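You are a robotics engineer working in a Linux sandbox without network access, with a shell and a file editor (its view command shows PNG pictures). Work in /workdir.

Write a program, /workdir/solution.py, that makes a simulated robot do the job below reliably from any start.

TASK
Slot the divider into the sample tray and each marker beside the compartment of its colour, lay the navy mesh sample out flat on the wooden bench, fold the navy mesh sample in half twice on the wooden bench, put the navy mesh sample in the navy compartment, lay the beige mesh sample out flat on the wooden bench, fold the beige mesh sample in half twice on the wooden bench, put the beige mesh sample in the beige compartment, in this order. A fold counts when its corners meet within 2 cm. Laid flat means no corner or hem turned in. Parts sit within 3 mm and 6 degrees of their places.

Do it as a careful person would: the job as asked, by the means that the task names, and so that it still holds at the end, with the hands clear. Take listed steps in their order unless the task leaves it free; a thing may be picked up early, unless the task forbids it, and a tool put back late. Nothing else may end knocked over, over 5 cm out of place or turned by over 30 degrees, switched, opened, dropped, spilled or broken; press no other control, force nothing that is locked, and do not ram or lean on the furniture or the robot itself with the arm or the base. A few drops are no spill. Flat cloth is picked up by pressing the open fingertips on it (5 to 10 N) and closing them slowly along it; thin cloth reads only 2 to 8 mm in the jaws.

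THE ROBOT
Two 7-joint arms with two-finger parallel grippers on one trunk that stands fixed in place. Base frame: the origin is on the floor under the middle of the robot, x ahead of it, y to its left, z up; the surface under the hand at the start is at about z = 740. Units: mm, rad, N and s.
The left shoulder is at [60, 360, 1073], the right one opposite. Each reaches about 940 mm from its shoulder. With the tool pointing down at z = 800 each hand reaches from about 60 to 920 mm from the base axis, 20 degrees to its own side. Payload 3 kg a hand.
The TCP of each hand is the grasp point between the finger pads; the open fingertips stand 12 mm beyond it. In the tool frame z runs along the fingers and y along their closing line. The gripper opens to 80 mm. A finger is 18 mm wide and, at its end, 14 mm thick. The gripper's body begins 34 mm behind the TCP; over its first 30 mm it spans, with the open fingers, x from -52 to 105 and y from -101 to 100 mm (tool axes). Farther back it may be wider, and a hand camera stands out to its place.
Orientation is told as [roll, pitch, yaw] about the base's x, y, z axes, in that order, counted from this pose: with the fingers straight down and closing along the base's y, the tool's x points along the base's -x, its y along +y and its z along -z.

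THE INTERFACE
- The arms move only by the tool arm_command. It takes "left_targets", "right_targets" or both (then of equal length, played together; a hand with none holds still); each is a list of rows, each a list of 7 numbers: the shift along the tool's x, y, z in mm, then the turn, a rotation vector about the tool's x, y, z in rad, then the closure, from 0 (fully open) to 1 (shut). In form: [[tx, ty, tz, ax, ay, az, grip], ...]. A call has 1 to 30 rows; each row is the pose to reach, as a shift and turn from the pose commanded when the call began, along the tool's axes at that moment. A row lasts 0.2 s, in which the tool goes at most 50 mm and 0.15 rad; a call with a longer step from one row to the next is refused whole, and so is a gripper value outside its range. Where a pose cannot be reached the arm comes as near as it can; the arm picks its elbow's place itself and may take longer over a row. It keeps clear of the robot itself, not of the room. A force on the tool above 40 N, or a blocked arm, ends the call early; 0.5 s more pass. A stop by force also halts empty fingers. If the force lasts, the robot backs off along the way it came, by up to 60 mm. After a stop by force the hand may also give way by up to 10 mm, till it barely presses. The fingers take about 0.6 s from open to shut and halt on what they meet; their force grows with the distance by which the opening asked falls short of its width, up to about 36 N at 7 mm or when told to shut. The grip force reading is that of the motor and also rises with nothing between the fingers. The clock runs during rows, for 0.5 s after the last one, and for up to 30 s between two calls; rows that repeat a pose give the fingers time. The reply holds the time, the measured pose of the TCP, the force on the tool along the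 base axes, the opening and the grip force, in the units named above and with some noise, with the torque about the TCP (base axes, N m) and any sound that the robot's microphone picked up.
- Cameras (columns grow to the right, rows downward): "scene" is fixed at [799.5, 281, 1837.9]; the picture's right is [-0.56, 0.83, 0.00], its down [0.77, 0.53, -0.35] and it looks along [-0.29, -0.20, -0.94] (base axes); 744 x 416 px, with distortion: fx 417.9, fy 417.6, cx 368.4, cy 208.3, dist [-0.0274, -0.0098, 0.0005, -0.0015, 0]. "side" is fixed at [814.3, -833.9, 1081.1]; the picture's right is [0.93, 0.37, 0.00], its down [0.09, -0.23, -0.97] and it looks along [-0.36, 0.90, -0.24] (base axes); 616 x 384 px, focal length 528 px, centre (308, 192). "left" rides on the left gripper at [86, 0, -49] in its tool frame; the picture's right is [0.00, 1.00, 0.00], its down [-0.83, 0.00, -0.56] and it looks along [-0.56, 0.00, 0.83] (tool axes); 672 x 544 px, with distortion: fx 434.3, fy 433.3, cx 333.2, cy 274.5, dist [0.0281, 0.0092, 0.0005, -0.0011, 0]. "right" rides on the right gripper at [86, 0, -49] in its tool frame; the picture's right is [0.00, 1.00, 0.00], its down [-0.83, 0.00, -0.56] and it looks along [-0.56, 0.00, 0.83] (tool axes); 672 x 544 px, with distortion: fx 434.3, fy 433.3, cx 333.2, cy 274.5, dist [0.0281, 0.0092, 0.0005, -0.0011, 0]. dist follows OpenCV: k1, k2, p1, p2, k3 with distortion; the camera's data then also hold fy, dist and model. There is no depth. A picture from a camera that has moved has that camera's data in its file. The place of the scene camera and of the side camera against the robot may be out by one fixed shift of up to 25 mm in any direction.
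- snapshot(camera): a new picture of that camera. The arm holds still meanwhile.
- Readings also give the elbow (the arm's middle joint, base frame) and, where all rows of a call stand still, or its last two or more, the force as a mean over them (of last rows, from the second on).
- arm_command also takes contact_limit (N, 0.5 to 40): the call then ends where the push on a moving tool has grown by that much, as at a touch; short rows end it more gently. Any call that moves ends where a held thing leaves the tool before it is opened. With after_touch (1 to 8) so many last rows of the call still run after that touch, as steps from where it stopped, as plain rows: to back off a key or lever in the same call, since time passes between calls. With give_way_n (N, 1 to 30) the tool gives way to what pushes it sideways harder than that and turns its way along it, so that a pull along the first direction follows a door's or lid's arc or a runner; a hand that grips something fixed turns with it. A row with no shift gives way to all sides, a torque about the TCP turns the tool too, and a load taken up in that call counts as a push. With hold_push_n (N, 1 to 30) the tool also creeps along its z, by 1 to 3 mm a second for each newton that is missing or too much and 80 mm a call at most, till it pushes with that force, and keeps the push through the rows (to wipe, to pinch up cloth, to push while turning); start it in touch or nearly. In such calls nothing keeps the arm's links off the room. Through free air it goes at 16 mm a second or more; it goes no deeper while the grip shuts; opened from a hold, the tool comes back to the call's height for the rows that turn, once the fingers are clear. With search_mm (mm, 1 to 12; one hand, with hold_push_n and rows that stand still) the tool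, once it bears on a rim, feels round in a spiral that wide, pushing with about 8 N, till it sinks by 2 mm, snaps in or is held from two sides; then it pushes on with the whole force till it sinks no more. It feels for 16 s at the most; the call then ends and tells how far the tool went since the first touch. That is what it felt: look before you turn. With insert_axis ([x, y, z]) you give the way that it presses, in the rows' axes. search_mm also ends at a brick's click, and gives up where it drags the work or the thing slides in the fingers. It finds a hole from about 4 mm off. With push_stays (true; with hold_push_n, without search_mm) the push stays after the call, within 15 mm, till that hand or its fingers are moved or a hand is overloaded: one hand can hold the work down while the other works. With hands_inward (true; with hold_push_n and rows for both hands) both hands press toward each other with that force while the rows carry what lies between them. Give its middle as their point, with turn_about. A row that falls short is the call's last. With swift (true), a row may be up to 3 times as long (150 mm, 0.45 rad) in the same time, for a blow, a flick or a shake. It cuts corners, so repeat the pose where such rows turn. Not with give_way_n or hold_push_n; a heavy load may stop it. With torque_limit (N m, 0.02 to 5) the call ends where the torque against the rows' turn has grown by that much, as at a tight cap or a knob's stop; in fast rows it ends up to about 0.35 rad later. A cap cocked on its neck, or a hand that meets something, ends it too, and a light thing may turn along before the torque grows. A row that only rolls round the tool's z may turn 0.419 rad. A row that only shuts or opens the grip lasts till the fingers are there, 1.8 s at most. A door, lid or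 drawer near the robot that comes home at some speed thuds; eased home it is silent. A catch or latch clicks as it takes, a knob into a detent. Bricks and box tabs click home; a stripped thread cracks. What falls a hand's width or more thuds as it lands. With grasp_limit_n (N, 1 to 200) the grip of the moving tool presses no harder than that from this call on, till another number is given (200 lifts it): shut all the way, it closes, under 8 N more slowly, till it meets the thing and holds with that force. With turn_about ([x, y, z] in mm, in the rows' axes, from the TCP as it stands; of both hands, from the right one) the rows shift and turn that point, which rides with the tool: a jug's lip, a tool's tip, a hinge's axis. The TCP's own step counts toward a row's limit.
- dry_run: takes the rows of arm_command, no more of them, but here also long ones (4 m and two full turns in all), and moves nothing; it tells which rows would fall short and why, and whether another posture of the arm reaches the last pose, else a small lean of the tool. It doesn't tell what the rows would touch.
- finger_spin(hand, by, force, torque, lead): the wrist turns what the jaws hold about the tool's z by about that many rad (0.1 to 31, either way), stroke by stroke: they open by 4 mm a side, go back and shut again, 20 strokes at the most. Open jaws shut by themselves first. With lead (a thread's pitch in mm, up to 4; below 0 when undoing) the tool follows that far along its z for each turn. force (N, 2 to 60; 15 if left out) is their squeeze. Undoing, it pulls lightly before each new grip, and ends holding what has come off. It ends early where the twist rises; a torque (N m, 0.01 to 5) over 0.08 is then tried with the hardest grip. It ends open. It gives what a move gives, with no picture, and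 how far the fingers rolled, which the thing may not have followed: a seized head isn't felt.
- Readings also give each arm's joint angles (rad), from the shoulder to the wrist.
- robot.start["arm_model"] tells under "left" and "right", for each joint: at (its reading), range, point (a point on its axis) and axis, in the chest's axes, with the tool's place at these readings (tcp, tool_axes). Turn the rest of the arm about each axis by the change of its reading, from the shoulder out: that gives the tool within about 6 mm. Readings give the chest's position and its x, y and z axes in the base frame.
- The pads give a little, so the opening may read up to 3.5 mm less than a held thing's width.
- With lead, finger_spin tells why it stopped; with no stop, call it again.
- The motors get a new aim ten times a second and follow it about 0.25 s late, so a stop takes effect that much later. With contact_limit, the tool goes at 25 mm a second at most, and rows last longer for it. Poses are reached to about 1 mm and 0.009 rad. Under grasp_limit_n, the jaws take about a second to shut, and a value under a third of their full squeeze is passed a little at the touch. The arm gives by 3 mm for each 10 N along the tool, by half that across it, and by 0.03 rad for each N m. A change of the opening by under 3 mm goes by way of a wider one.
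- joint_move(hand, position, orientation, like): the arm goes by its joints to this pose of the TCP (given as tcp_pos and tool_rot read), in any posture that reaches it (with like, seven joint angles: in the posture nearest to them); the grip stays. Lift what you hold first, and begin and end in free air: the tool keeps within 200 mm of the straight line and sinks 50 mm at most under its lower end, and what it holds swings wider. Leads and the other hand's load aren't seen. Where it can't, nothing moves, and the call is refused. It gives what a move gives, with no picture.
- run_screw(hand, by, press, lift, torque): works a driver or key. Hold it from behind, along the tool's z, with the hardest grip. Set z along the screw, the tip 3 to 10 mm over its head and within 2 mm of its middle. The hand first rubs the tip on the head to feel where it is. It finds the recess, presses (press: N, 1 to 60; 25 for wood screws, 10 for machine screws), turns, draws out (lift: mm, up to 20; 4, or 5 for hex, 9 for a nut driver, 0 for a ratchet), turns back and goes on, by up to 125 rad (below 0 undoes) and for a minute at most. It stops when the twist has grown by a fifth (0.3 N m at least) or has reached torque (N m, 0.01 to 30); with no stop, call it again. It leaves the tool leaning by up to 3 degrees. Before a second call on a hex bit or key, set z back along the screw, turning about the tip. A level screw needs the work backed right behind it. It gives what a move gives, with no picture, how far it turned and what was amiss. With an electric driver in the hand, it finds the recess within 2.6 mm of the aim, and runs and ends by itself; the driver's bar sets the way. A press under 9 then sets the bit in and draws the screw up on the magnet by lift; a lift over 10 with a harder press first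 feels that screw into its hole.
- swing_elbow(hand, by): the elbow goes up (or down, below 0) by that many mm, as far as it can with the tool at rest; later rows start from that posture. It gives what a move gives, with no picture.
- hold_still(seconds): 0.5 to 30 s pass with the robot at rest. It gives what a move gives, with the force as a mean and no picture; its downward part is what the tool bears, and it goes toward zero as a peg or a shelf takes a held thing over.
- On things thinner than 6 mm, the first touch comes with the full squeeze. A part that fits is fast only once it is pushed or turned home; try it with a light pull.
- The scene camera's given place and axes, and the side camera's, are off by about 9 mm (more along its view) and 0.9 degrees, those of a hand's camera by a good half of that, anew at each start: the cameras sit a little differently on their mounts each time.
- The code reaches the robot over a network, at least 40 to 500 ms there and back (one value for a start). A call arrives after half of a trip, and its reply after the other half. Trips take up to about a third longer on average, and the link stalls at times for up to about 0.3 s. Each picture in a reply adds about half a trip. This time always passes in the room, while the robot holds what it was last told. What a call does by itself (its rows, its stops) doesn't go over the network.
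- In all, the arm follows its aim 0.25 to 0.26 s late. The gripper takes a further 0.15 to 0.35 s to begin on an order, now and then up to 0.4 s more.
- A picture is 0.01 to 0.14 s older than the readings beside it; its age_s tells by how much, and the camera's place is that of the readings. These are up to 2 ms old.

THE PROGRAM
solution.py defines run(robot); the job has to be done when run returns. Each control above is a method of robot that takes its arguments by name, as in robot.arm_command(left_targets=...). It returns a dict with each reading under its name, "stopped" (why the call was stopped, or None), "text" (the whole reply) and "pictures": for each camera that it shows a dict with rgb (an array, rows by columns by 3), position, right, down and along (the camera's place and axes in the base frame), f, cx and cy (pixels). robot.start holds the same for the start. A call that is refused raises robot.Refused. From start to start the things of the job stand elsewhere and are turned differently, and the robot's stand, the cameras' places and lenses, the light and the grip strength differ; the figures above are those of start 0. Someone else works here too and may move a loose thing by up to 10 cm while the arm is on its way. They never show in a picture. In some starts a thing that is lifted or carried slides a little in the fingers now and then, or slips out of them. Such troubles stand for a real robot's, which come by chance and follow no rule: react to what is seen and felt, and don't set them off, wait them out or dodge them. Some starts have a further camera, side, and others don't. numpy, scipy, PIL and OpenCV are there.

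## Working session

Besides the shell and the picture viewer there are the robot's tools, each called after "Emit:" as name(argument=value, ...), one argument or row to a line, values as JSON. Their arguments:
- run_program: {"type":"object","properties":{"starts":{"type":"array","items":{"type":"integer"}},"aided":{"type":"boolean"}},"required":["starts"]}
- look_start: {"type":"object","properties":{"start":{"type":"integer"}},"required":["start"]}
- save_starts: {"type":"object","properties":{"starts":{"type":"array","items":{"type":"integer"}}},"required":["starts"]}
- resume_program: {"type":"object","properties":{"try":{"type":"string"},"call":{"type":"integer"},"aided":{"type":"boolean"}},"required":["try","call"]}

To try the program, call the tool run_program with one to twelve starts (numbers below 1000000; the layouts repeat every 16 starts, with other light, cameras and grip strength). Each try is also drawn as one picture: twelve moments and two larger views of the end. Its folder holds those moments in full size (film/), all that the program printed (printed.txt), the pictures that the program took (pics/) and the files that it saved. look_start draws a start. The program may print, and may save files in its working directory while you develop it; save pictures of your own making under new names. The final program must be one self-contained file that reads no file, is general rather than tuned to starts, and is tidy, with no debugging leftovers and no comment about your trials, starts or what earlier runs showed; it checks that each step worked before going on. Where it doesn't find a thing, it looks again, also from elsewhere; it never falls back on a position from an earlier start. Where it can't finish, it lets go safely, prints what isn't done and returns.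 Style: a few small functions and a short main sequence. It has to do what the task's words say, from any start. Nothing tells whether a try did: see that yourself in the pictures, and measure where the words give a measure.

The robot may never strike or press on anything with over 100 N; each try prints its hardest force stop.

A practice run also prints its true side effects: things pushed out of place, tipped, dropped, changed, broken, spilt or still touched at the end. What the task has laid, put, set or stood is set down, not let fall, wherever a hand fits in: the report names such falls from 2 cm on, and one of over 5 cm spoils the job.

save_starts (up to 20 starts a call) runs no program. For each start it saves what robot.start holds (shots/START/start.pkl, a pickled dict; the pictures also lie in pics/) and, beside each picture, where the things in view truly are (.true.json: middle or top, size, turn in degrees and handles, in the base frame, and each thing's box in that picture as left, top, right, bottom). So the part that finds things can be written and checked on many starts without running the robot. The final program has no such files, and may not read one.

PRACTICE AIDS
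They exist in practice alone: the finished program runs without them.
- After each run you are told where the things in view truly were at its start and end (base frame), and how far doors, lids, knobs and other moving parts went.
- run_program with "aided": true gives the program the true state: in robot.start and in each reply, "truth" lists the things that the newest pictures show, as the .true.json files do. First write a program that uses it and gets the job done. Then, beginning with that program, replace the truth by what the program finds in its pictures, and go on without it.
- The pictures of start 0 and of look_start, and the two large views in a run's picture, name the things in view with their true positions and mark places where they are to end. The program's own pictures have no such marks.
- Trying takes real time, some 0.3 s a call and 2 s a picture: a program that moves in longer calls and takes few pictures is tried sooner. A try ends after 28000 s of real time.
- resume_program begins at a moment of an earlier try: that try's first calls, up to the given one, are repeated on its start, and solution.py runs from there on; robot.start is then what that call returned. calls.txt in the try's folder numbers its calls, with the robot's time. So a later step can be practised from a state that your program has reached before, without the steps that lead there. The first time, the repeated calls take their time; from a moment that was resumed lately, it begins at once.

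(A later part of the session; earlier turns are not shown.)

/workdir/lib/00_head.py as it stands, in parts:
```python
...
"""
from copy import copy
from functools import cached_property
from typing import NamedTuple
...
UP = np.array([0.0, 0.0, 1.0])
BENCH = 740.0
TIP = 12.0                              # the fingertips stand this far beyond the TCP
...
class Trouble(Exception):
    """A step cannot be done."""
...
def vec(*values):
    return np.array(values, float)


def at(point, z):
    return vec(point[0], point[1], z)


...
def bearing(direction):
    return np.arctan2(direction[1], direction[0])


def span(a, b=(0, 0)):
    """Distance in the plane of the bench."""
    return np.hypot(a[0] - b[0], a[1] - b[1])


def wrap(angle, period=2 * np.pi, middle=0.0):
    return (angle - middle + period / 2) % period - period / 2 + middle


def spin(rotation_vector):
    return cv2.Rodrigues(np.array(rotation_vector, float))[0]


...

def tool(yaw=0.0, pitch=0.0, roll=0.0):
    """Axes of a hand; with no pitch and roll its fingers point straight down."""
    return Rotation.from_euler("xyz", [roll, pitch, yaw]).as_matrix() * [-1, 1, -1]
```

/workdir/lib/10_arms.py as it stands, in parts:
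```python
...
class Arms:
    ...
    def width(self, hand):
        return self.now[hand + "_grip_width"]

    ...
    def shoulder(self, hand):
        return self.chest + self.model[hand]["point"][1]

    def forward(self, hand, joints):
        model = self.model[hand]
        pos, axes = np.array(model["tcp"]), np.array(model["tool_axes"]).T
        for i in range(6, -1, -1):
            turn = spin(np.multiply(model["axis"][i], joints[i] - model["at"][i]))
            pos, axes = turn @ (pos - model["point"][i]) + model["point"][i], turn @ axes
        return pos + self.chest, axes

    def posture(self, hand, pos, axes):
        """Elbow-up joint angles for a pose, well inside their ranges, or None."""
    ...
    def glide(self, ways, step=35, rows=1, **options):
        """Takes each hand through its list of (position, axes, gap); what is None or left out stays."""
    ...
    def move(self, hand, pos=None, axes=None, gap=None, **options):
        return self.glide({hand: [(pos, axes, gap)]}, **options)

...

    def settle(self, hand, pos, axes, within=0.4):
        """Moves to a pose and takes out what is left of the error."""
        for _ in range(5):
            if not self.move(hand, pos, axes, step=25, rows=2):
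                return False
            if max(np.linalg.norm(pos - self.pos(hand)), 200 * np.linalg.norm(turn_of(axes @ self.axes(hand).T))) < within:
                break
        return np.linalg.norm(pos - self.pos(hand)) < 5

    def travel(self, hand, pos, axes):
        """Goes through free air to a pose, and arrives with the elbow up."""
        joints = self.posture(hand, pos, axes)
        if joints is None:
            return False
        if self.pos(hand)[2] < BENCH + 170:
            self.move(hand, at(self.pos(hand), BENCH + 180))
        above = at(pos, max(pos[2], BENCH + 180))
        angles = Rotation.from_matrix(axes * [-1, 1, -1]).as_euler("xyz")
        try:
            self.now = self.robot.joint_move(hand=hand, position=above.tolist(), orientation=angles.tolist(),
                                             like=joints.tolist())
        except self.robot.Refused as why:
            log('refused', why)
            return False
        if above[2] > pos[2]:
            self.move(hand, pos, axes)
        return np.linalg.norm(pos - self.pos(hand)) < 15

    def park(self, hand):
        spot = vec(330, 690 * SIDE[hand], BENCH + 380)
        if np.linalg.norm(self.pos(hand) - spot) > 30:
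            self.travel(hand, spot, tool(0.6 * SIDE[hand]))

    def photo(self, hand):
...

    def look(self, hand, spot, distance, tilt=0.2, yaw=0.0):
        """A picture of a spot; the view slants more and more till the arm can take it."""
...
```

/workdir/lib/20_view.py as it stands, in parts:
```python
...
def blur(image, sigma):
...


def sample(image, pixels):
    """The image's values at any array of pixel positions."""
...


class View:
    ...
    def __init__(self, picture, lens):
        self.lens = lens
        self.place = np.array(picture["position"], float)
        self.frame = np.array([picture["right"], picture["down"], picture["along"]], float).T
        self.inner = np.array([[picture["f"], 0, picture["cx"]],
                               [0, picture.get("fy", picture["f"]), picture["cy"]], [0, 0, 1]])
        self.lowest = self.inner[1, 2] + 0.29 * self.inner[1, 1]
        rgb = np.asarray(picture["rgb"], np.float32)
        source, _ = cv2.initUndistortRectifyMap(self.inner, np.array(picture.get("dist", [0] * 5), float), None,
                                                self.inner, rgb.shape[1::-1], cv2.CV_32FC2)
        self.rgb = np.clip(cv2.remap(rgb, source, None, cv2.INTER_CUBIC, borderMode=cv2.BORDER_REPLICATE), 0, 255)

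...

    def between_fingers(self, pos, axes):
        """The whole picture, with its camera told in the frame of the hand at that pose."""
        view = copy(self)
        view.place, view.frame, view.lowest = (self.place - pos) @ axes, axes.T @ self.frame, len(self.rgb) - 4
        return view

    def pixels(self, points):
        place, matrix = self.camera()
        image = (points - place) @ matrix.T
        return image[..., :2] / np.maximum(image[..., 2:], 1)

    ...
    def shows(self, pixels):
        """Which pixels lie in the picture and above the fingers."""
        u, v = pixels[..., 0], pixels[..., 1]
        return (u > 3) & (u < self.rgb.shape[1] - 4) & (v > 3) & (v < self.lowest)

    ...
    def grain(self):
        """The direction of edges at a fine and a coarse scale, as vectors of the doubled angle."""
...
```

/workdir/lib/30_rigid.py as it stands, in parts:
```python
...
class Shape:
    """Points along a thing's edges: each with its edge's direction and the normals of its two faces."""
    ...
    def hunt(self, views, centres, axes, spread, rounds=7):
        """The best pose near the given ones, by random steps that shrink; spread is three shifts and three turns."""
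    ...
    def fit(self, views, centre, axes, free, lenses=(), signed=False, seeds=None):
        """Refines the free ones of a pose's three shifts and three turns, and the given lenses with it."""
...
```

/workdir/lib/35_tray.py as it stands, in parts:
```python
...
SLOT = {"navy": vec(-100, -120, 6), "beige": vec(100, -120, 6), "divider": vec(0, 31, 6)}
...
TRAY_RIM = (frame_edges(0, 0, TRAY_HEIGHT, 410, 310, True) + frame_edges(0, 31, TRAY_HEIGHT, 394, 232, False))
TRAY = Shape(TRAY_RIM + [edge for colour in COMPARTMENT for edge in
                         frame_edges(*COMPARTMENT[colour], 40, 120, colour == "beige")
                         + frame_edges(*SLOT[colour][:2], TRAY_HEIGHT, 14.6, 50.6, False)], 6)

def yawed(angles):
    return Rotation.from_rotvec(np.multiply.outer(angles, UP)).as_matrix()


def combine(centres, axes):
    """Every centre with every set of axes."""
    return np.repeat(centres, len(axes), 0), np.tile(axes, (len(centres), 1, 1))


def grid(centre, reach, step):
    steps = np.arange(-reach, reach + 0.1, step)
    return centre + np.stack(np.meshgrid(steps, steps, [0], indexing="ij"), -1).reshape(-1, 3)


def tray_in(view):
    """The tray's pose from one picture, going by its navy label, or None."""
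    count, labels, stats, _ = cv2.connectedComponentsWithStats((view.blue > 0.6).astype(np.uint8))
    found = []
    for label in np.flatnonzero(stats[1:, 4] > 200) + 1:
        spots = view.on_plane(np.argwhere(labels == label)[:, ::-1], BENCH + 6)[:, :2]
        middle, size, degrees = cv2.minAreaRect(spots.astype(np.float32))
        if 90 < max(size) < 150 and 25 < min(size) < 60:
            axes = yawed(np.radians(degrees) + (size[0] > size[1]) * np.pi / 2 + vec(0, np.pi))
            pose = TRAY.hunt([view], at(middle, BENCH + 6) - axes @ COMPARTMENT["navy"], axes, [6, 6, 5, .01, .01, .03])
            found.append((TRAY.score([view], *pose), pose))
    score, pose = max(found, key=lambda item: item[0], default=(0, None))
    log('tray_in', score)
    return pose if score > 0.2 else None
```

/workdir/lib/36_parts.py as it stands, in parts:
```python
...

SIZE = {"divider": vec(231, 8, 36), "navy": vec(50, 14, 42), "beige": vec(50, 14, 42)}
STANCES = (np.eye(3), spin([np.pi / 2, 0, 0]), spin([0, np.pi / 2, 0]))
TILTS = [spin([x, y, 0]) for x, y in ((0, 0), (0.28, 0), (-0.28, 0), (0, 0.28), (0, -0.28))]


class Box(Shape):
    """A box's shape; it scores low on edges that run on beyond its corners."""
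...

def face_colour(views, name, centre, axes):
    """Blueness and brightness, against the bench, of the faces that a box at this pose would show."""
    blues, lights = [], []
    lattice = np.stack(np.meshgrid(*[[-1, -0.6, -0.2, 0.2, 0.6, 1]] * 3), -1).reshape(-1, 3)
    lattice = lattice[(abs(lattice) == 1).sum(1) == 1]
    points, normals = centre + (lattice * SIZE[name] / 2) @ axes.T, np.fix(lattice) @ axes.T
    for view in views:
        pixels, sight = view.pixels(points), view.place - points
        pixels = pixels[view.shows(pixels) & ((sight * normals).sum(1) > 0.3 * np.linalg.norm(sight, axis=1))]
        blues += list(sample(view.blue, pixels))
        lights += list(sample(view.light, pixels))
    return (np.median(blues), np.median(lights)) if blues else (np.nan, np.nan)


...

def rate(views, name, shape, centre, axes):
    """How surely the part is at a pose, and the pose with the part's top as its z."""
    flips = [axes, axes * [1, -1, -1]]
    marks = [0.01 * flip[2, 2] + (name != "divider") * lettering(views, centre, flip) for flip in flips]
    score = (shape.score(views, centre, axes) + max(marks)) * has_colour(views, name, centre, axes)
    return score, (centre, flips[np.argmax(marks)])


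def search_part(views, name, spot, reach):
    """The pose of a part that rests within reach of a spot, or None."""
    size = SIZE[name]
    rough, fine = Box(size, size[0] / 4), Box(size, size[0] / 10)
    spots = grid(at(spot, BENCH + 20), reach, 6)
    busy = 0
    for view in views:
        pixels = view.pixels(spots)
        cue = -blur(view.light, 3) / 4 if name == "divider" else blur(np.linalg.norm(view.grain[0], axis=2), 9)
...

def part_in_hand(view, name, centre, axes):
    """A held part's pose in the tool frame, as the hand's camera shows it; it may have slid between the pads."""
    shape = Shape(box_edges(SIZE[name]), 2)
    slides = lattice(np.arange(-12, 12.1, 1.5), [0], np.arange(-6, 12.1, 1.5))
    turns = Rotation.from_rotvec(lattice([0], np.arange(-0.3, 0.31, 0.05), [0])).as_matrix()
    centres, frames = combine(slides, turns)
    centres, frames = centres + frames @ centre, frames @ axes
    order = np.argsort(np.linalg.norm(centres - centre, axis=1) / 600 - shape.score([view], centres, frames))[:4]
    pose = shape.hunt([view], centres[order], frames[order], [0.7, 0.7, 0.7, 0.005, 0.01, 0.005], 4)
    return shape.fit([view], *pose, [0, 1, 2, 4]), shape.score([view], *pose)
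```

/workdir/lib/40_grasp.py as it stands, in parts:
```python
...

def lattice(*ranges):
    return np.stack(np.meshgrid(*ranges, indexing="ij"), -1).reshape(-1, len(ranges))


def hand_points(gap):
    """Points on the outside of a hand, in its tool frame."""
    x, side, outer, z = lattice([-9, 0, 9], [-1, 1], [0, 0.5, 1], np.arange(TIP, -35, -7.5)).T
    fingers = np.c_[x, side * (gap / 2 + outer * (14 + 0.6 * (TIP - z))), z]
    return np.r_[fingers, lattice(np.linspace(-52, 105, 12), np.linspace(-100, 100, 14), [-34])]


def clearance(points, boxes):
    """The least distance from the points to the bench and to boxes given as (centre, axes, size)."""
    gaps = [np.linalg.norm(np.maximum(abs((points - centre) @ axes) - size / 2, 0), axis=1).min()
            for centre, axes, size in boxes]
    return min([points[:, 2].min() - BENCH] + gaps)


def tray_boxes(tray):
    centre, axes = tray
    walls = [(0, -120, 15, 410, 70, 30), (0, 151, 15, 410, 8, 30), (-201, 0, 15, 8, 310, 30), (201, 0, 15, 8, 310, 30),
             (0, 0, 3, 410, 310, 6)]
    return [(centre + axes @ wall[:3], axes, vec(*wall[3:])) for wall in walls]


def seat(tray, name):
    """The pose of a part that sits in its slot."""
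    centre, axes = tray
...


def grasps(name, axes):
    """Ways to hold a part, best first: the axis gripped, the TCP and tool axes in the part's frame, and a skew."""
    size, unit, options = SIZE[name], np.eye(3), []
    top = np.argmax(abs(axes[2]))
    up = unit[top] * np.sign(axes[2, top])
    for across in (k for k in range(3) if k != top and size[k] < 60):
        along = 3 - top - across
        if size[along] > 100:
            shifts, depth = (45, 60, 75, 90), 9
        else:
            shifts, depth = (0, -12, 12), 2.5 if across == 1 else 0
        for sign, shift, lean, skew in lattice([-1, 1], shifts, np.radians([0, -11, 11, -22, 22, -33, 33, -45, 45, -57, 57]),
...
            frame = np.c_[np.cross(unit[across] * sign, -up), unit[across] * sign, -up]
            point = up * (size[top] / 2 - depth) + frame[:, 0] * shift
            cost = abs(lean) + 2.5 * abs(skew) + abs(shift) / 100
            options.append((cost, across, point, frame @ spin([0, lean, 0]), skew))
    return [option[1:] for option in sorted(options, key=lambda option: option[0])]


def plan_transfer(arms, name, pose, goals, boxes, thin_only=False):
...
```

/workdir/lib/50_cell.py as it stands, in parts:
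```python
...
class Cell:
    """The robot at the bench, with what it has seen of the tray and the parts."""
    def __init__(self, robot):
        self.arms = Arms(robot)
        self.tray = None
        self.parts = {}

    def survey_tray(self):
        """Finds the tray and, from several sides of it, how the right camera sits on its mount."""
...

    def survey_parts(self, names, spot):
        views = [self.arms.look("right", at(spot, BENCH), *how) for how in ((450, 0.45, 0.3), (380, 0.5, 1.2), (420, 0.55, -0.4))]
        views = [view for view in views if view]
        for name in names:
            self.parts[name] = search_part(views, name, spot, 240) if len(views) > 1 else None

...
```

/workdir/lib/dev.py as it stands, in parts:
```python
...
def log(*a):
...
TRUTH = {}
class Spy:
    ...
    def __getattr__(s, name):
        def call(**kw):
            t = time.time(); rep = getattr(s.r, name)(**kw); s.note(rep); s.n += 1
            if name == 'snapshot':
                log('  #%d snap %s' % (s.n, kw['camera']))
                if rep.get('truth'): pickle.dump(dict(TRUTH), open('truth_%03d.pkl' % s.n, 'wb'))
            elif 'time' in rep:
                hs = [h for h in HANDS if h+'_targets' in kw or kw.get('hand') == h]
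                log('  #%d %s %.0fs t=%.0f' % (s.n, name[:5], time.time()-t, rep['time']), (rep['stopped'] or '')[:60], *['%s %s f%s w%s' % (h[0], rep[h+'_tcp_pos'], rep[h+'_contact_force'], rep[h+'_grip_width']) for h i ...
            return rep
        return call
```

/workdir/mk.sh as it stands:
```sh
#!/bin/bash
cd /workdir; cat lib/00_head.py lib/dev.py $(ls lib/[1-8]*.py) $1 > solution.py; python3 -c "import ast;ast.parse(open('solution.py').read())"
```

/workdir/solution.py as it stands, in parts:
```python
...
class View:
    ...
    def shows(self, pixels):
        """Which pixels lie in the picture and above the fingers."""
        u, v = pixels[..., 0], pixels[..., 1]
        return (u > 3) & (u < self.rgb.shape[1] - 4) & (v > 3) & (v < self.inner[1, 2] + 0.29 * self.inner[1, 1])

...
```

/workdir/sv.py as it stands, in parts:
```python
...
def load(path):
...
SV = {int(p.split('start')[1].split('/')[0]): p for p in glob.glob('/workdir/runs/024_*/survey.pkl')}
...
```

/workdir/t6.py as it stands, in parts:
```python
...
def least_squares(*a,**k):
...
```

View /workdir/v/a.png

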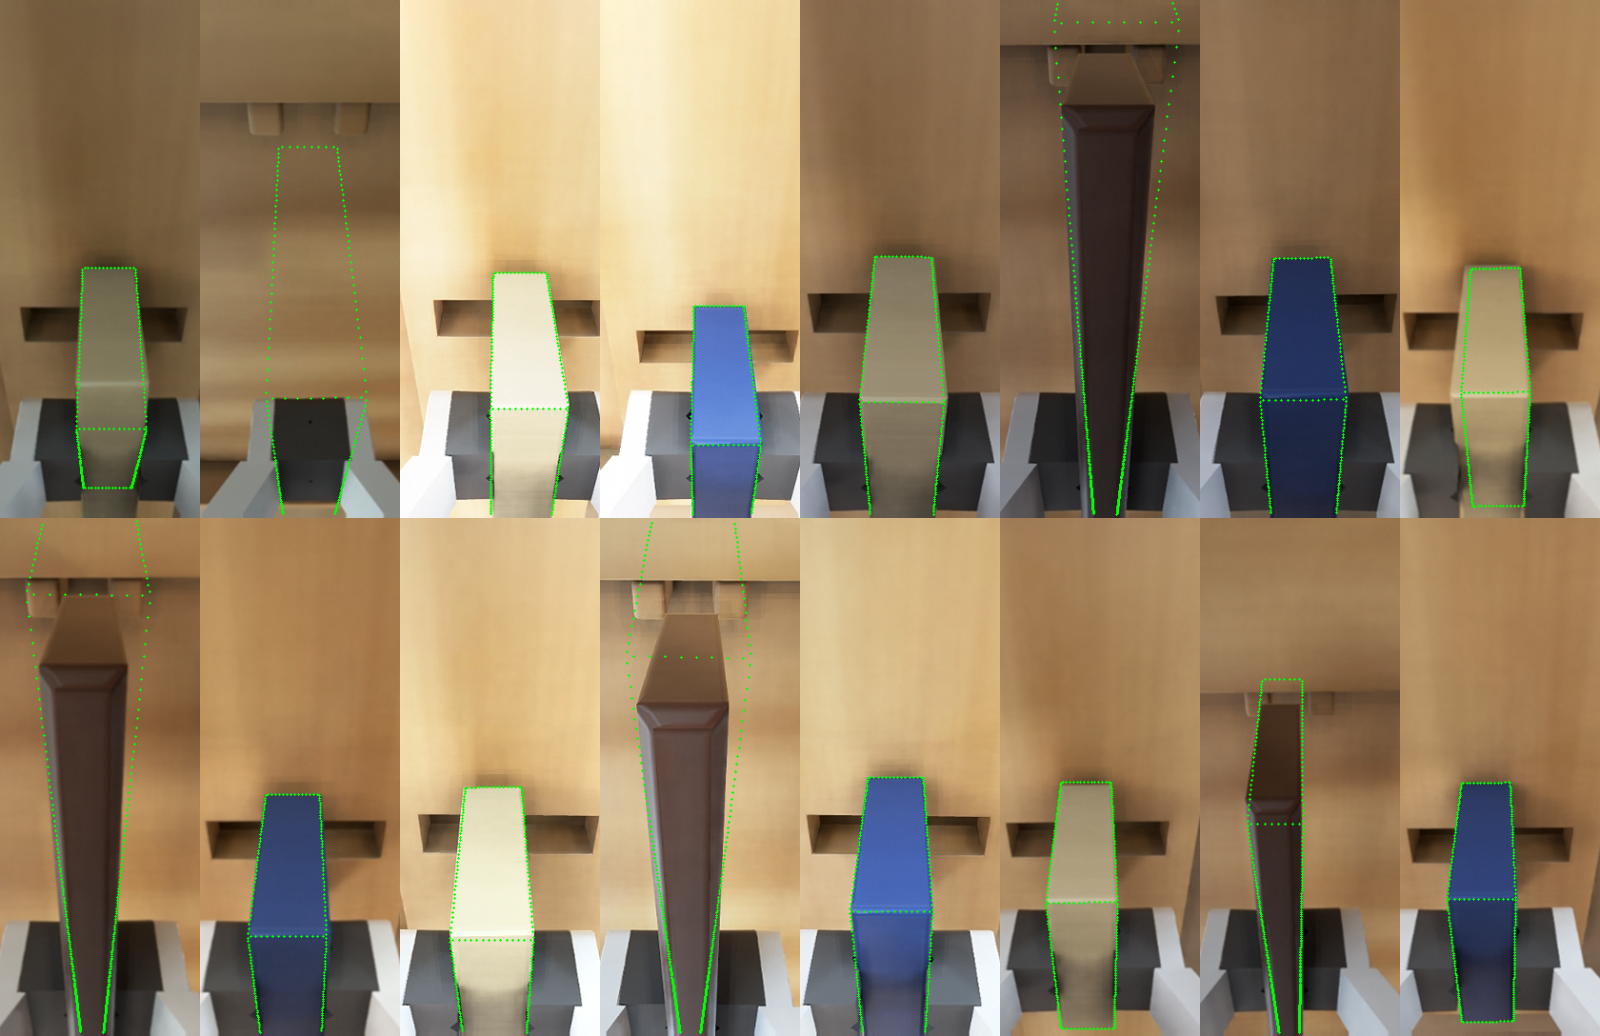

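```bash
cd /workdir && python3 - <<'E'
s=open('/workdir/lib/36_parts.py').read()
s=s[:s.index('\n\ndef part_in_hand')]
a=s.index('def search_part(')
s=s[:a]+'''def search_part(views, name, spot, reach, level=5):
    """The pose of a part that rests within reach of a spot, about that high above the bench, or None."""
    size, marker = SIZE[name], name != "divider"
    spots, busy = grid(at(spot, BENCH + level + 15), reach, 6), 0
    for view in views:
        pixels = view.pixels(spots)
        cue = blur(np.linalg.norm(view.grain[0], axis=2), 9) if marker else -blur(view.light, 3) / 4
        busy = busy + view.shows(pixels) * (sample(cue, pixels) > 0.1)
    spots = spots[busy >= 2]
    if len(spots) < 2:
        return None
    rough, turns, found = Box(size, size[0] / 4), yawed(np.arange(0, np.pi, 12 / size[0])), []
    tilts = [spin([x, y * 40 / size[0], 0]) for x, y in ((0, 0), (0.3, 0), (-0.3, 0), (0, 0.35), (0, -0.35))]
    for stance, tries in zip(STANCES, (8, 3, 3) if marker else (2, 2)):
        centres, axes = combine(spots + UP * (abs(stance[2]) @ size / 2 - 15), turns @ stance)
        scores = np.concatenate([np.ravel(rough.score(views, centres[i:i + 2000], axes[i:i + 2000], 1))
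                                 for i in range(0, len(centres), 2000)])
        for _ in range(tries):
            best, yaw = centres[scores.argmax()], bearing(axes[scores.argmax()] @ stance[0])
            scores[np.linalg.norm(centres - best, axis=1) < 0.4 * size[0]] = -9
            near = yawed(yaw + np.arange(-6, 7) * 12 / size[0])
            guesses = combine(grid(best, 12, 4), np.concatenate([near @ tilt @ stance for tilt in tilts]))
            found.append(rate(views, name, *BOX[name].hunt(views, *guesses, [4, 4, 5, *[8 / size[0]] * 3], 8)))
    log(name, sorted([round(float(f[0]), 2) for f in found])[::-1][:4])
    score, pose = max(found, key=lambda item: item[0])
    return BOX[name].fit(views, *pose, range(6)) if score > 0.62 else None
'''
s=s.replace("def rate(views, name, shape, centre, axes):","def rate(views, name, centre, axes):").replace("score = (shape.score(","score = (BOX[name].score(")
s=s.replace("TILTS = [spin([x, y, 0]) for x, y in ((0, 0), (0.28, 0), (-0.28, 0), (0, 0.28), (0, -0.28))]\n","")
s=s.replace('''def face_colour(''','''BOX = {name: Box(size, size[0] / 12) for name, size in SIZE.items()}


def face_colour(''')
open('/workdir/lib/36_parts.py','w').write(s)
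s=open('/workdir/lib/20_view.py').read()
a=s.index('    def between_fingers'); b=s.index('    def pixels(')
s=s[:a]+s[b:]
s=s.replace("        self.lowest = self.inner[1, 2] + 0.29 * self.inner[1, 1]\n","").replace("(v < self.lowest)","(v < self.inner[1, 2] + 0.29 * self.inner[1, 1])")
s=s.rstrip()+'''

    def room_at(self, spots):
        """How far each of these spots of the bench is from the nearest thing on it, or from what is out of sight."""
        slope = np.hypot(*(np.linalg.norm(cv2.Sobel(self.tone, -1, *order, scale=1 / 8), axis=2) for order in ((1, 0), (0, 1))))
        taken = (blur(slope, 1) > 0.035 + 2 * np.median(slope)) | (self.blue > 0.5)
        corner = spots.min(0) - [200, 200, 0]
        ground = lattice(*(np.arange(corner[k], spots[:, k].max() + 200, 2) for k in (0, 1)), [BENCH])
        pixels = self.pixels(ground)
        free = self.shows(pixels) & (sample(taken.astype(np.float32), pixels) < 0.5)
        room = 2 * ndimage.distance_transform_edt(free.reshape(len(np.unique(ground[:, 0])), -1))
        return room[tuple(((spots - corner)[:, :2] / 2).astype(int).T)]


'''
open('/workdir/lib/20_view.py','w').write(s)
s=open('/workdir/lib/00_head.py').read()
s=s.replace("from copy import copy\n","")
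s=s.replace('''def tool(''','''def yawed(angles):
    return Rotation.from_rotvec(np.multiply.outer(angles, UP)).as_matrix()


def lattice(*ranges):
    return np.stack(np.meshgrid(*ranges, indexing="ij"), -1).reshape(-1, len(ranges))


def grid(centre, reach, step):
    steps = np.arange(-reach, reach + step / 2, step)
    return centre + lattice(steps, steps, [0])


def combine(centres, axes):
    """Every centre with every set of axes."""
    return np.repeat(centres, len(axes), 0), np.tile(axes, (len(centres), 1, 1))


def tool(''')
open('/workdir/lib/00_head.py','w').write(s)
s=open('/workdir/lib/35_tray.py').read()
a=s.index('def yawed'); b=s.index('def tray_in')
s=s[:a]+s[b:]
s+='''

def tray_near(view, centre, axes):
    """The tray's pose from one picture, if it is within 12 cm of a given pose, or None."""
    outline = Shape(TRAY_RIM, 20)
    for reach, swing in ((8, 0.04), (120, 0.6)):
        centres, turns = combine(grid(centre, reach, 8), yawed(np.arange(-swing, swing + 0.01, 0.04)) @ axes)
        best = np.argsort(-outline.score([view], centres, turns, 1))[:200]
        pose = TRAY.hunt([view], centres[best], turns[best], [4, 4, 0, 0, 0, 0.02])
        log('tray_near', TRAY.score([view], *pose), pose[0] - centre)
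        if TRAY.score([view], *pose) > 0.55:
            return TRAY.fit([view], *pose, [0, 1, 5], signed=True)
    return None
'''
open('/workdir/lib/35_tray.py','w').write(s)
s=open('/workdir/lib/40_grasp.py').read()
a=s.index('def lattice'); b=s.index('def hand_points')
s=s[:a]+s[b:]
s=s.replace('''    lattice = np.stack(np.meshgrid(*[[-1, -0.6, -0.2, 0.2, 0.6, 1]] * 3), -1).reshape(-1, 3)''','')
s=s.replace('''            shifts, depth = (45, 60, 75, 90), 9
        else:
            shifts, depth = (0, -12, 12), 2.5 if across == 1 else 0
''','''            shifts = (45, 60, 75, 90) if across == 1 else (65, 85)
        else:
            shifts = (0, -12, 12)
''')
s=s.replace('''        for sign, shift, lean, skew in lattice([-1, 1], shifts,''','''        depth = (9 if name == "divider" else 2.5) if top != 1 else size[1] - TIP - 2.5
        for sign, shift, lean, skew in lattice([-1, 1], shifts,''')
open('/workdir/lib/40_grasp.py','w').write(s)
s=open('/workdir/lib/36_parts.py').read()
s=s.replace('''    lattice = np.stack(np.meshgrid(*[[-1, -0.6, -0.2, 0.2, 0.6, 1]] * 3), -1).reshape(-1, 3)
    lattice = lattice[(abs(lattice) == 1).sum(1) == 1]
    points, normals = centre + (lattice * SIZE[name] / 2) @ axes.T, np.fix(lattice) @ axes.T''','''    skin = lattice(*[np.linspace(-1, 1, 6)] * 3)
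    skin = skin[(abs(skin) == 1).sum(1) == 1]
    points, normals = centre + (skin * SIZE[name] / 2) @ axes.T, np.fix(skin) @ axes.T''')
open('/workdir/lib/36_parts.py','w').write(s)
E
cat lib/40_grasp.py | sed -n '/^def grasps/,$p'
```

```text
def grasps(name, axes):
    """Ways to hold a part, best first: the axis gripped, the TCP and tool axes in the part's frame, and a skew."""
    size, unit, options = SIZE[name], np.eye(3), []
    top = np.argmax(abs(axes[2]))
    up = unit[top] * np.sign(axes[2, top])
    for across in (k for k in range(3) if k != top and size[k] < 60):
        along = 3 - top - across
        if size[along] > 100:
            shifts = (45, 60, 75, 90) if across == 1 else (65, 85)
        else:
            shifts = (0, -12, 12)
        depth = (9 if name == "divider" else 2.5) if top != 1 else size[1] - TIP - 2.5
        for sign, shift, lean, skew in lattice([-1, 1], shifts, np.radians([0, -11, 11, -22, 22, -33, 33, -45, 45, -57, 57]),
                                               np.radians([0, -5, 5, -10, 10, -15, 15, -20, 20])):
            frame = np.c_[np.cross(unit[across] * sign, -up), unit[across] * sign, -up]
            point = up * (size[top] / 2 - depth) + frame[:, 0] * shift
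            cost = abs(lean) + 2.5 * abs(skew) + abs(shift) / 100
            options.append((cost, across, point, frame @ spin([0, lean, 0]), skew))
    return [option[1:] for option in sorted(options, key=lambda option: option[0])]


def plan_transfer(arms, name, pose, goals, boxes, thin_only=False):
    """A grasp with which the right hand can take a part and set it at one of the goals, or None."""
    def fits(centre, axes, frame, margin):
        pos = centre + axes @ point
        return (clearance(pos + hand @ (axes @ frame).T, boxes) > margin
                and np.linalg.norm(pos - 207 * (axes @ frame)[:, 2] - arms.shoulder("right")) < 800)

    def reaches(centre, axes, frame):
        return all(arms.reaches("right", centre + axes @ point + UP * lift, axes @ frame) for lift in (0, 60))

    for margin in (6, 1.5):
        for across, point, frame, skew in grasps(name, pose[1]):
            if thin_only and across != 1:
                continue
            gap = SIZE[name][across] + 16 + 40 * abs(skew)
            hand, skewed = hand_points(gap), spin(frame[:, 0] * skew) @ frame
            if fits(*pose, skewed, 1.5) and clearance(pose[0] + (point + hand @ skewed.T) @ pose[1].T + UP * 5, boxes) > margin:
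                usable = [goal for goal in goals if fits(*goal, frame, 1.5)]
                if usable and reaches(*pose, skewed):
                    goal = next((goal for goal in usable if reaches(*goal, frame)), None)
                    if goal is not None:
                        return Grasp(name, across, point, frame, pose[1] @ skewed, gap, goal)
    return None


class Grasp(NamedTuple):
    name: str
    across: int             # the part's axis between the fingers
    point: np.ndarray       # the TCP in the part's frame
    frame: np.ndarray       # the tool's axes in the part's frame
    approach: np.ndarray    # the tool's axes as it takes the part
    gap: float
    goal: tuple
```

```bash
cd /workdir && cat > t7.py <<'E'
exec(open('/workdir/sv.py').read())
for s in sorted(SV):
    d=load(SV[s]); c=at(d['truth']['sample tray']['centre'],740)
    V=[d[k] for k in ('ovR','t1','t2','t3')]
    seeds=[TRAY.fit([v],*TRAY.hunt([v],c[None],np.eye(3)[None],[8,8,4,0.01,0.01,0.02]),range(6),signed=True) for v in V]
    c2,a2=TRAY.fit(V,c,np.eye(3),[0,1,2,5],[d['lens']['right']],True,seeds)
    M=TRAY.matches; L=d['lens']['right']; K=V[0].inner.copy(); o=[]
    for mask in ([1,0,0,0],[1,1,0,0],[0,1,0,0],[0,1,1,1]):
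        def f(x):
            L[:]=x[:6]*[.01,.01,.01,1,1,1]; e=x[10:]*mask; r=[]
            cc=c+[x[6],x[7],e[0]]; aa=yawed(x[8]*.01)
            for v,(i,fo,n,w) in zip(V,M):
                v.inner=K+[[K[0,0]*e[1]/100,0,e[2]],[0,K[1,1]*e[1]/100,e[3]],[0,0,0]]
                r.append(w*(((v.pixels(TRAY.points[i]@aa.T+cc)-fo)*n).sum(1)+x[9]))
            return np.r_[np.concatenate(r),0.02*x]
        x=np.r_[L/[.01,.01,.01,1,1,1],np.zeros(8)]; R=least_squares(f,x,loss='cauchy',f_scale=.25)
        o+=[R.x[6:9].round(1),(R.x[10:]*mask)[np.array(mask)>0].round(2),round(R.cost,1),'|']
    print(s,*o)
E
python3 t7.py
```

```text
0 [-0.4 -0.5  0.4] [-0.46] 25.1 | [-0.4 -0.5  0.4] [-0.44  0.05] 25.0 | [-0.4 -0.5  0.3] [0.05] 25.2 | [-0.4 -0.5  0.2] [-0.02 -0.33 -0.72] 24.5 |
3 [ 1.1 -0.2 -0.1] [-1.44] 16.7 | [ 1.1 -0.3 -0.3] [-2.23  0.27] 16.1 | [ 1.1 -0.2  0. ] [0.08] 17.2 | [ 1.1 -0.1  0. ] [ 0.07 -0.14 -0.21] 17.1 |
6 [-0.5  0.3  0.1] [0.91] 15.4 | [-0.5  0.3  0.1] [ 0.99 -0.03] 15.4 | [-0.5  0.2 -0. ] [0.06] 15.8 | [-0.5  0.2 -0. ] [ 0.03  0.   -0.39] 15.6 |
9 [ 1.1 -0.   0.1] [-0.21] 21.3 | [1.1 0.  0.2] [ 0.13 -0.23] 20.4 | [1.1 0.  0.2] [-0.23] 20.4 | [1.1 0.  0.2] [-0.23 -0.2  -0.28] 20.3 |
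12 [ 0.   1.1 -0. ] [-2.39] 15.3 | [ 0.  1. -0.] [-2.36  0.06] 15.2 | [0.  1.2 0.1] [0.09] 18.0 | [0.  1.2 0. ] [ 0.04 -0.15 -0.73] 17.7 |
15 [0.7 1.  0.1] [-2.91] 19.5 | [0.7 1.  0.2] [-2.77 -0.1 ] 19.3 | [0.7 1.2 0.6] [-0.19] 23.5 | [0.7 1.2 0.5] [-0.2  -0.16 -0.35] 23.3 |
18 [0.8 0.4 0.4] [0.51] 24.2 | [0.8 0.4 0.4] [ 0.5  -0.05] 24.2 | [0.8 0.4 0.3] [-0.05] 24.3 | [0.8 0.3 0.1] [-0.04 -0.17 -0.86] 23.2 |
23 [1.3 0.  0.1] [-2.17] 23.8 | [ 1.3 -0.   0.1] [-2.23  0.05] 23.7 | [1.3 0.1 0.4] [-0.03] 26.1 | [1.3 0.1 0.4] [-0.1   0.35 -0.83] 25.4 |
27 [-0.9 -0.2  0.5] [-0.22] 22.9 | [-0.9 -0.2  0.6] [-0.14 -0.08] 22.8 | [-0.9 -0.2  0.6] [-0.08] 22.8 | [-0.9 -0.2  0.5] [-0.08 -0.28 -0.43] 22.4 |
29 [ 0.  -0.   0.2] [-1.48] 31.4 | [0.  0.  0.3] [-1.34 -0.17] 31.0 | [0.  0.1 0.5] [-0.2] 31.6 | [0.  0.1 0.5] [-0.25  0.17 -0.68] 31.3 |
```

```bash
cd /workdir && python3 - <<'E'
s=open('/workdir/lib/40_grasp.py').read()
a=s.index('def clearance(')
s=s[:a]+'''def clearance(points, boxes):
    """The least distance from the points to boxes given as (centre, axes, size)."""
    return min(np.linalg.norm(np.maximum(abs((points - centre) @ axes) - size / 2, 0), axis=1).min()
               for centre, axes, size in boxes)


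def fixed_boxes(tray):
    """The tray's walls and floor, and the bench under it."""
    centre, axes = tray
    blocks = [(0, -120, 15, 410, 70, 30), (0, 151, 15, 410, 8, 30), (-201, 0, 15, 8, 310, 30), (201, 0, 15, 8, 310, 30),
              (0, 0, 3, 410, 310, 6), (0, 0, -100, 4000, 4000, 200)]
    return [(centre + axes @ block[:3], axes, vec(*block[3:])) for block in blocks]


def seat(tray, name):
    """The pose of a part that sits in its slot."""
    centre, axes = tray
    return centre + axes @ (SLOT[name] + UP * SIZE[name][2] / 2), axes @ yawed(np.pi / 2)


def levelled(axes):
    """The nearest axes of which one is plumb."""
    plumb = axes[:, np.argmax(abs(axes[2]))]
    return spin(np.cross(plumb * np.sign(plumb[2]), UP) / np.sinc(np.arccos(min(1, abs(plumb[2]))) / np.pi)) @ axes


class Grasp(NamedTuple):
    point: np.ndarray       # the TCP in the part's frame
    frame: np.ndarray       # the tool's axes in the part's frame, once the pads hold it
    skew: float             # how far the pads slant against the part before they close
    width: float

    def gap(self):
        return self.width + 16 + 40 * abs(self.skew)

    def hand(self, pose, closed=True):
        """The hand's pose for a pose of the part."""
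        slant = spin(self.frame[:, 0] * self.skew * (not closed))
        return pose[0] + pose[1] @ self.point, pose[1] @ slant @ self.frame


def grasps(name, axes):
    """Ways to hold a part as it rests, the plainest first."""
    size, unit, options = SIZE[name], np.eye(3), []
    top = np.argmax(abs(axes[2]))
    up = unit[top] * np.sign(axes[2, top])
    deepest = size[1] - TIP - 2 if top == 1 else 9 if name == "divider" else 2.5
    leans, skews = np.radians([0, -11, 11, -22, 22, -33, 33, -45, 45, -57, 57]), np.radians([0, -5, 5, -10, 10, -15, 15, -20, 20])
    for across in (k for k in range(3) if k != top and size[k] < 60):
        shifts = (0, -13, 13) if name != "divider" else (45, 60, 75, 90) if across == 1 else (65, 85)
        for sign, shift, lean, skew, rise in lattice([-1, 1], shifts, leans, skews, (0, 3) if top == 1 else (0,)):
            frame = np.c_[np.cross(unit[across] * sign, -up), unit[across] * sign, -up]
            point = up * (size[top] / 2 - deepest + rise) + frame[:, 0] * shift
            cost = abs(lean) + 2.5 * abs(skew) + abs(shift) / 100 + rise / 10
            options.append((cost, Grasp(point, frame @ spin([0, lean, 0]), skew, size[across])))
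    return [grasp for _, grasp in sorted(options, key=lambda option: option[0])]


def plan_transfer(arms, options, pose, goals, boxes):
    """One of the grasps, and one of the goals to which the right hand can take the part with it, or None."""
    def room(pos, axes, points):
        far = np.linalg.norm(pos - 207 * axes[:, 2] - arms.shoulder("right")) > 800
        return 0 if far else clearance(pos + points @ axes.T, boxes)

    def reaches(pos, axes):
        return arms.reaches("right", pos, axes) and arms.reaches("right", pos + UP * 60, axes)

    for margin in (6, 1):
        for grasp in options:
            points, (pos, axes) = hand_points(grasp.gap()), grasp.hand(pose, closed=False)
            if room(pos, axes, points) > 1 and room(pos + UP * 6, axes, points) > margin:
                free = [goal for goal in goals if room(*grasp.hand(goal), points) > 1]
                goal = free and reaches(pos, axes) and next((goal for goal in free if reaches(*grasp.hand(goal))), None)
                if goal:
                    return grasp, goal
    return None
'''
open('/workdir/lib/40_grasp.py','w').write(s)
s=open('/workdir/lib/10_arms.py').read()
a=s.index('    def settle('); b=s.index('    def travel(')
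s=s[:a]+'''    def settle(self, hand, pos, axes):
        """Moves to a pose, and again while it is off by over a millimetre."""
        for _ in range(3):
            if not self.move(hand, pos, axes, step=20, rows=3) or np.linalg.norm(pos - self.pos(hand)) < 1:
                break

    def touch(self, hand, pos, axes=None, limit=4):
        """Moves gently toward a pose; tells whether it met something on the way."""
        return not self.move(hand, pos, axes, step=5, contact_limit=limit)

    def carry(self, hand, pos, axes):
        """Goes straight to a pose; the hand turns the way round that its wrist allows."""
        start, joints = self.pos(hand), np.array(self.now[hand + "_joint angles"])
        change = self.posture(hand, pos, axes)
        if change is None:
            return False
        way = [(start + (pos - start) * u, self.forward(hand, joints + (change - joints) * u)[1]) for u in (1 / 3, 2 / 3)]
        return self.glide({hand: way + [(pos, axes)]}, step=30) and np.linalg.norm(pos - self.pos(hand)) < 15

'''+s[b:]
open('/workdir/lib/10_arms.py','w').write(s)
s=open('/workdir/lib/50_cell.py').read()
a=s.index('    def survey_parts')
s=s[:a]+'''    def check_tray(self, yaw=0.0):
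        """Looks where the tray stands now, and returns the picture."""
        for how in ((400, 0.2, yaw), (560, 0.3, 0.0), (600, 0.4, 0.8)):
            view = self.arms.look("right", self.tray[0], *how)
            pose = view and tray_near(view, *self.tray)
            if pose:
                self.tray = pose
                return view
        self.survey_tray()
        return self.check_tray(yaw)

    def find_parts(self, name, others):
        """Looks for a part, first where it was last, then all over the bench; notes the others seen with it."""
        first = self.last_seen.get(name, self.tray[0] + [130, 350, 0])
        spots = sorted(lattice((450, 750), (-650, -350, -50, 250), [BENCH]), key=lambda spot: span(spot, first))
        for k, spot in enumerate([at(first, BENCH)] * 2 + spots):
            ways = ((450, 0.45, 0.3), (380, 0.5, 1.2), (420, 0.55, -0.4)) if k != 1 else ((300, 0.3, 0), (330, 0.4, 1.7), (330, 0.6, 0.7))
            views = [view for view in (self.arms.look("right", spot, *how) for how in ways) if view]
            for each in [name, *others]:
                pose = search_part(views, each, spot, 240) or (each == name and search_part(views, each, spot, 240, 27))
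                if pose:
                    self.parts[each], self.last_seen[each] = pose, pose[0]
                    log('found', each, pose[0], pose[1][2], *truth(each, pose))
                    if each == name:
                        found = views
            if name in self.parts:
                return found
        raise Trouble(f"the {NAME[name]} was not found")

    def obstacles(self, name):
        return fixed_boxes(self.tray) + [(*pose, SIZE[other]) for other, pose in self.parts.items() if other != name]

    def free_spot(self, room):
        """A bare place on the bench beside the tray."""
        wanted = at(self.tray[0] + [-130, 330, 0], BENCH)
        spots, view = grid(wanted, 120, 10), self.arms.look("right", wanted, 520, 0.1)
        if view is None:
            raise Trouble("no place to put a part down is in view")
        spot = spots[np.argmax(np.minimum(view.room_at(spots), room) - 0.1 * np.linalg.norm(spots - wanted, axis=1))]
        log('free', spot - wanted, view.room_at(spots).max())
        return at(spot, self.tray[0][2])

    def holds(self, hand, grasp):
        return abs(self.arms.width(hand) - grasp.width + 1) < 3

    def let_go(self, hand, gap):
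        arms = self.arms
        arms.move(hand, gap=gap, rows=2)
        arms.glide({hand: [(arms.pos(hand) - arms.axes(hand)[:, 2] * 25,), (arms.pos(hand) - arms.axes(hand)[:, 2] * 25 + UP * 50,)]},
                   step=15)

    def pick(self, name, grasp, views):
        """Takes a part up with the right hand, if a last look shows it still in its place."""
        arms, pose = self.arms, self.parts.pop(name)
        pos, axes = grasp.hand(pose, closed=False)
        arms.move("right", gap=80)
        if not arms.travel("right", pos - axes[:, 2] * 65, axes) and not arms.travel("right", pos + UP * 60, axes):
            return False
        view = arms.photo("right")
        nearby = BOX[name].hunt([view], pose[0][None], pose[1][None], [1, 1, 1, .01, .01, .01], 5)
        log('last look', BOX[name].score([view], *nearby), nearby[0] - pose[0])
        if BOX[name].score([view], *nearby) < 0.35 or np.linalg.norm(nearby[0] - pose[0]) > 7:
            return False
        pos, axes = grasp.hand(BOX[name].fit(views + [view], *pose, range(6)), closed=False)
        arms.move("right", pos - axes[:, 2] * 32, axes, grasp.gap(), rows=4, step=12)
        arms.touch("right", pos, axes)
        if np.linalg.norm(pos - arms.pos("right")) < 8:
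            arms.move("right", gap=0)
        if not self.holds("right", grasp):
            self.let_go("right", grasp.gap())
            return False
        pos = arms.pos("right")
        arms.glide({"right": [(pos + UP * 10,), (pos + UP * 20,)]}, step=5)
        return arms.move("right", pos + UP * 60, step=15) and self.holds("right", grasp)

    def bring(self, hand, name, grasp, goal, height):
        """Carries the held part to that height over a goal; tells whether it is there and still held."""
        arms = self.arms
        pos, axes = grasp.hand(goal)
        above = at(pos, max(pos[2] + 60, arms.pos(hand)[2]))
        done = arms.carry(hand, above, axes) and arms.move(hand, pos + UP * height, axes, step=15)
        self.last_seen[name] = arms.pos(hand) - arms.axes(hand) @ grasp.frame.T @ grasp.point
        return done and self.holds(hand, grasp)

    def put_down(self, hand, name, grasp, goal):
        if self.bring(hand, name, grasp, goal, 20):
            self.arms.touch(hand, grasp.hand(goal)[0] - UP * 12, limit=2.5)
        self.let_go(hand, grasp.gap() + 8)

    def insert(self, name, grasp, goal):
        """Feels the held part into its slot; if it will not go, the part is stood on the bench."""
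        arms = self.arms
        if not self.bring("right", name, grasp, goal, 70):
            return False
        for offset in ((0, 0), (1.5, 2), (-1.5, -2)):
            self.check_tray(bearing(-arms.axes("right")[:, 0]))
            centre, axes = seat(self.tray, name)
            goal = centre + axes @ [offset[1], offset[0], 0], axes @ yawed(np.pi * (axes[:, 0] @ goal[1][:, 0] < 0))
            if not self.bring("right", name, grasp, goal, 40):
                return False
            pos, axes = grasp.hand(goal)
            arms.settle("right", pos + UP * 32, axes)
            arms.touch("right", pos + UP * 2, limit=2)
            if arms.pos("right")[2] > pos[2] + 6:
                arms.move("right", rows=5, hold_push_n=8, search_mm=4, insert_axis=(-axes[2]).tolist())
            log('left to go', name, arms.pos('right') - pos)
            if arms.pos("right")[2] < pos[2] + 8:
                self.let_go("right", grasp.width + 12)
                return True
            arms.shift("right", UP * 40, step=10)
        spot = self.free_spot(130)
        self.put_down("right", name, grasp, (spot + UP * SIZE[name][2] / 2, goal[1]))
        return False

    def press_home(self, name):
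        """Presses on top of the slotted part with shut fingers; tells whether it is down on the tray's floor."""
        arms, (centre, axes) = self.arms, seat(self.tray, name)
        for shift in (-85, 85) if name == "divider" else (0,):
            pos = centre + axes[:, 0] * shift + UP * (SIZE[name][2] / 2 + TIP)
            turn = tool(wrap(bearing(axes[:, 1]), np.pi))
            arms.move("right", gap=2)
            if not arms.carry("right", pos + UP * 45, turn):
                return False
            arms.move("right", pos + UP * 26, step=10)
            arms.touch("right", pos - UP * 5, limit=6)
            height = arms.pos("right")[2] - pos[2]
            log('pressed', name, height, arms.pos('right')[2], self.tray[0][2])
            arms.move("right", pos + UP * 45, step=15)
            if abs(height) > 2.8:
                return False
        return True

    def hand_over(self, grasp, goal, spot):
        """The left hand takes the divider, which the right holds by its edges, and stands it on the bench."""
        arms = self.arms
        if not self.bring("right", "divider", grasp, goal, 0):
            return
        approach, outward = vec(0, -1, -1) / np.sqrt(2) @ goal[1], -np.sign(grasp.point[0]) * np.eye(3)[0]
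        second = Grasp(outward * 70 - approach * 9, np.c_[outward, np.cross(approach, outward), approach], 0, SIZE["divider"][1])
        pos, axes = second.hand(goal)
        arms.move("left", gap=45)
        if arms.travel("left", pos - axes[:, 2] * 90, axes):
            arms.move("left", pos - axes[:, 2] * 35, axes, step=15)
            arms.touch("left", pos, axes)
            arms.move("left", gap=0, rows=8)
        if self.holds("left", second):
            self.let_go("right", 60)
            arms.park("right")
            turn = spin([np.pi / 4, 0, 0]) @ goal[1]
            self.put_down("left", "divider", second, (spot + UP * SIZE["divider"][2] / 2, turn))
        else:
            self.let_go("left", 45)
            arms.park("left")
            self.put_down("right", "divider", grasp, (spot + UP * SIZE["divider"][1] / 2, spin([-np.pi / 4, 0, 0]) @ goal[1]))
        arms.park("left")

    def rearrange(self, name, views):
        """Moves a part to a bare place, and stands it up if that can be done."""
        pose, size = self.parts[name], SIZE[name]
        spot, flat = self.free_spot(size[0] / 2 + 60), levelled(pose[1])
        turns = yawed(np.radians([0, 45, -45, 90, -90, 135, -135, 180]))
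        choices = [[(spot + UP * (abs(turn[2]) @ size / 2), turn) for turn in turns @ spin([tilt, 0, 0])] for tilt in (0, 0.16, -0.16)]
        choices.append([(spot + UP * (abs(flat[2]) @ size / 2), turn) for turn in turns @ flat])
        passing = name == "divider" and abs(flat[2, 1]) > 0.5
        if passing:
            lying = yawed(-bearing(flat[:, 0])) @ flat
            choices = [[(vec(520, 0, BENCH + 150), spin([np.pi / 4, 0, 0]) @ turn @ lying) for turn in yawed(vec(0, np.pi))]]
        for goals in choices:
            plan = plan_transfer(self.arms, grasps(name, pose[1]), pose, goals, self.obstacles(name))
            if plan:
                log('rearrange', name, plan[0].point, plan[0].frame[:, 2], plan[0].skew, plan[1][1][2])
                if self.pick(name, plan[0], views):
                    return self.hand_over(*plan, spot) if passing else self.put_down("right", name, *plan)
                return None
        raise Trouble(f"the {NAME[name]} is out of the hand's reach")

    def slot(self, name, waiting):
        """Puts a part into its slot; waiting names the parts that still stand about."""
        for _ in range(9):
            self.parts.pop(name, None)
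            views = self.find_parts(name, waiting)
            pose, (centre, axes) = self.parts[name], seat(self.tray, name)
            plan, upright = None, abs(pose[1][2, 2]) > 0.8
            if upright:
                pose = self.parts[name] = pose[0], pose[1] * [1, np.sign(pose[1][2, 2]), np.sign(pose[1][2, 2])]
                thin = [grasp for grasp in grasps(name, pose[1]) if grasp.width == SIZE[name][1]]
                plan = plan_transfer(self.arms, thin, pose, [(centre, axes), (centre, axes @ yawed(np.pi))], self.obstacles(name))
            in_the_way = [other for other in waiting if other in self.parts and upright
                          and clearance(self.parts[other][0][None], [(*pose, SIZE[name])]) < 90]
            if plan:
                log('plan', name, plan[0].point, plan[0].frame[:, 2], plan[0].skew)
                if self.pick(name, plan[0], views) and self.insert(name, *plan) and self.press_home(name):
                    self.parts[name] = seat(self.tray, name)
                    return
            else:
                self.rearrange(min(in_the_way, key=lambda other: self.parts[other][0][1], default=name), views)
        raise Trouble(f"the {NAME[name]} would not go into its slot")
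'''
s=s.replace("        self.parts = {}\n","        self.parts = {}\n        self.last_seen = {}\n")
open('/workdir/lib/50_cell.py','w').write(s)
s=open('/workdir/lib/36_parts.py').read()
s=s.replace('SIZE = {','NAME = {"divider": "divider", "navy": "navy marker", "beige": "beige marker"}\nSIZE = {',1)
open('/workdir/lib/36_parts.py','w').write(s)
E
cat >> lib/dev.py <<'E'
NM={'divider':'tray divider','navy':'navy marker','beige':'beige marker'}
def truth(n, pose):
    t = TRUTH.get(NM[n])
    return ('err', pose[0]-t['centre'], t['tilt']) if t else ()
def keep(name, v):
    pickle.dump(dict(rgb=v.rgb.astype(np.uint8), place=v.place, frame=v.frame, inner=v.inner, lens=v.lens.copy()), open(name+'.pkl','wb'))
E
python3 - <<'E'
s=open('/workdir/lib/dev.py').read()
s=s.replace("*([rep['text'][-260:].replace('\\n',' ')] if kw.get('search_mm') else [])","*([l for l in rep['text'].split('\\n') if 'first touch' in l or 'sound' in l or 'hear' in l])")
open('/workdir/lib/dev.py','w').write(s)
E
cat > exp/i2.py <<'E'
def run(robot):
    robot = Spy(robot); c = Cell(robot)
    try:
        c.survey_tray()
        c.slot('divider', ['navy','beige']); c.slot('navy', ['beige']); c.slot('beige', [])
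        log('DONE', time.time()-robot.t0)
    except Trouble as e: log('TROUBLE', e)
E
./mk.sh exp/i2.py
```

```text
(no output)
```

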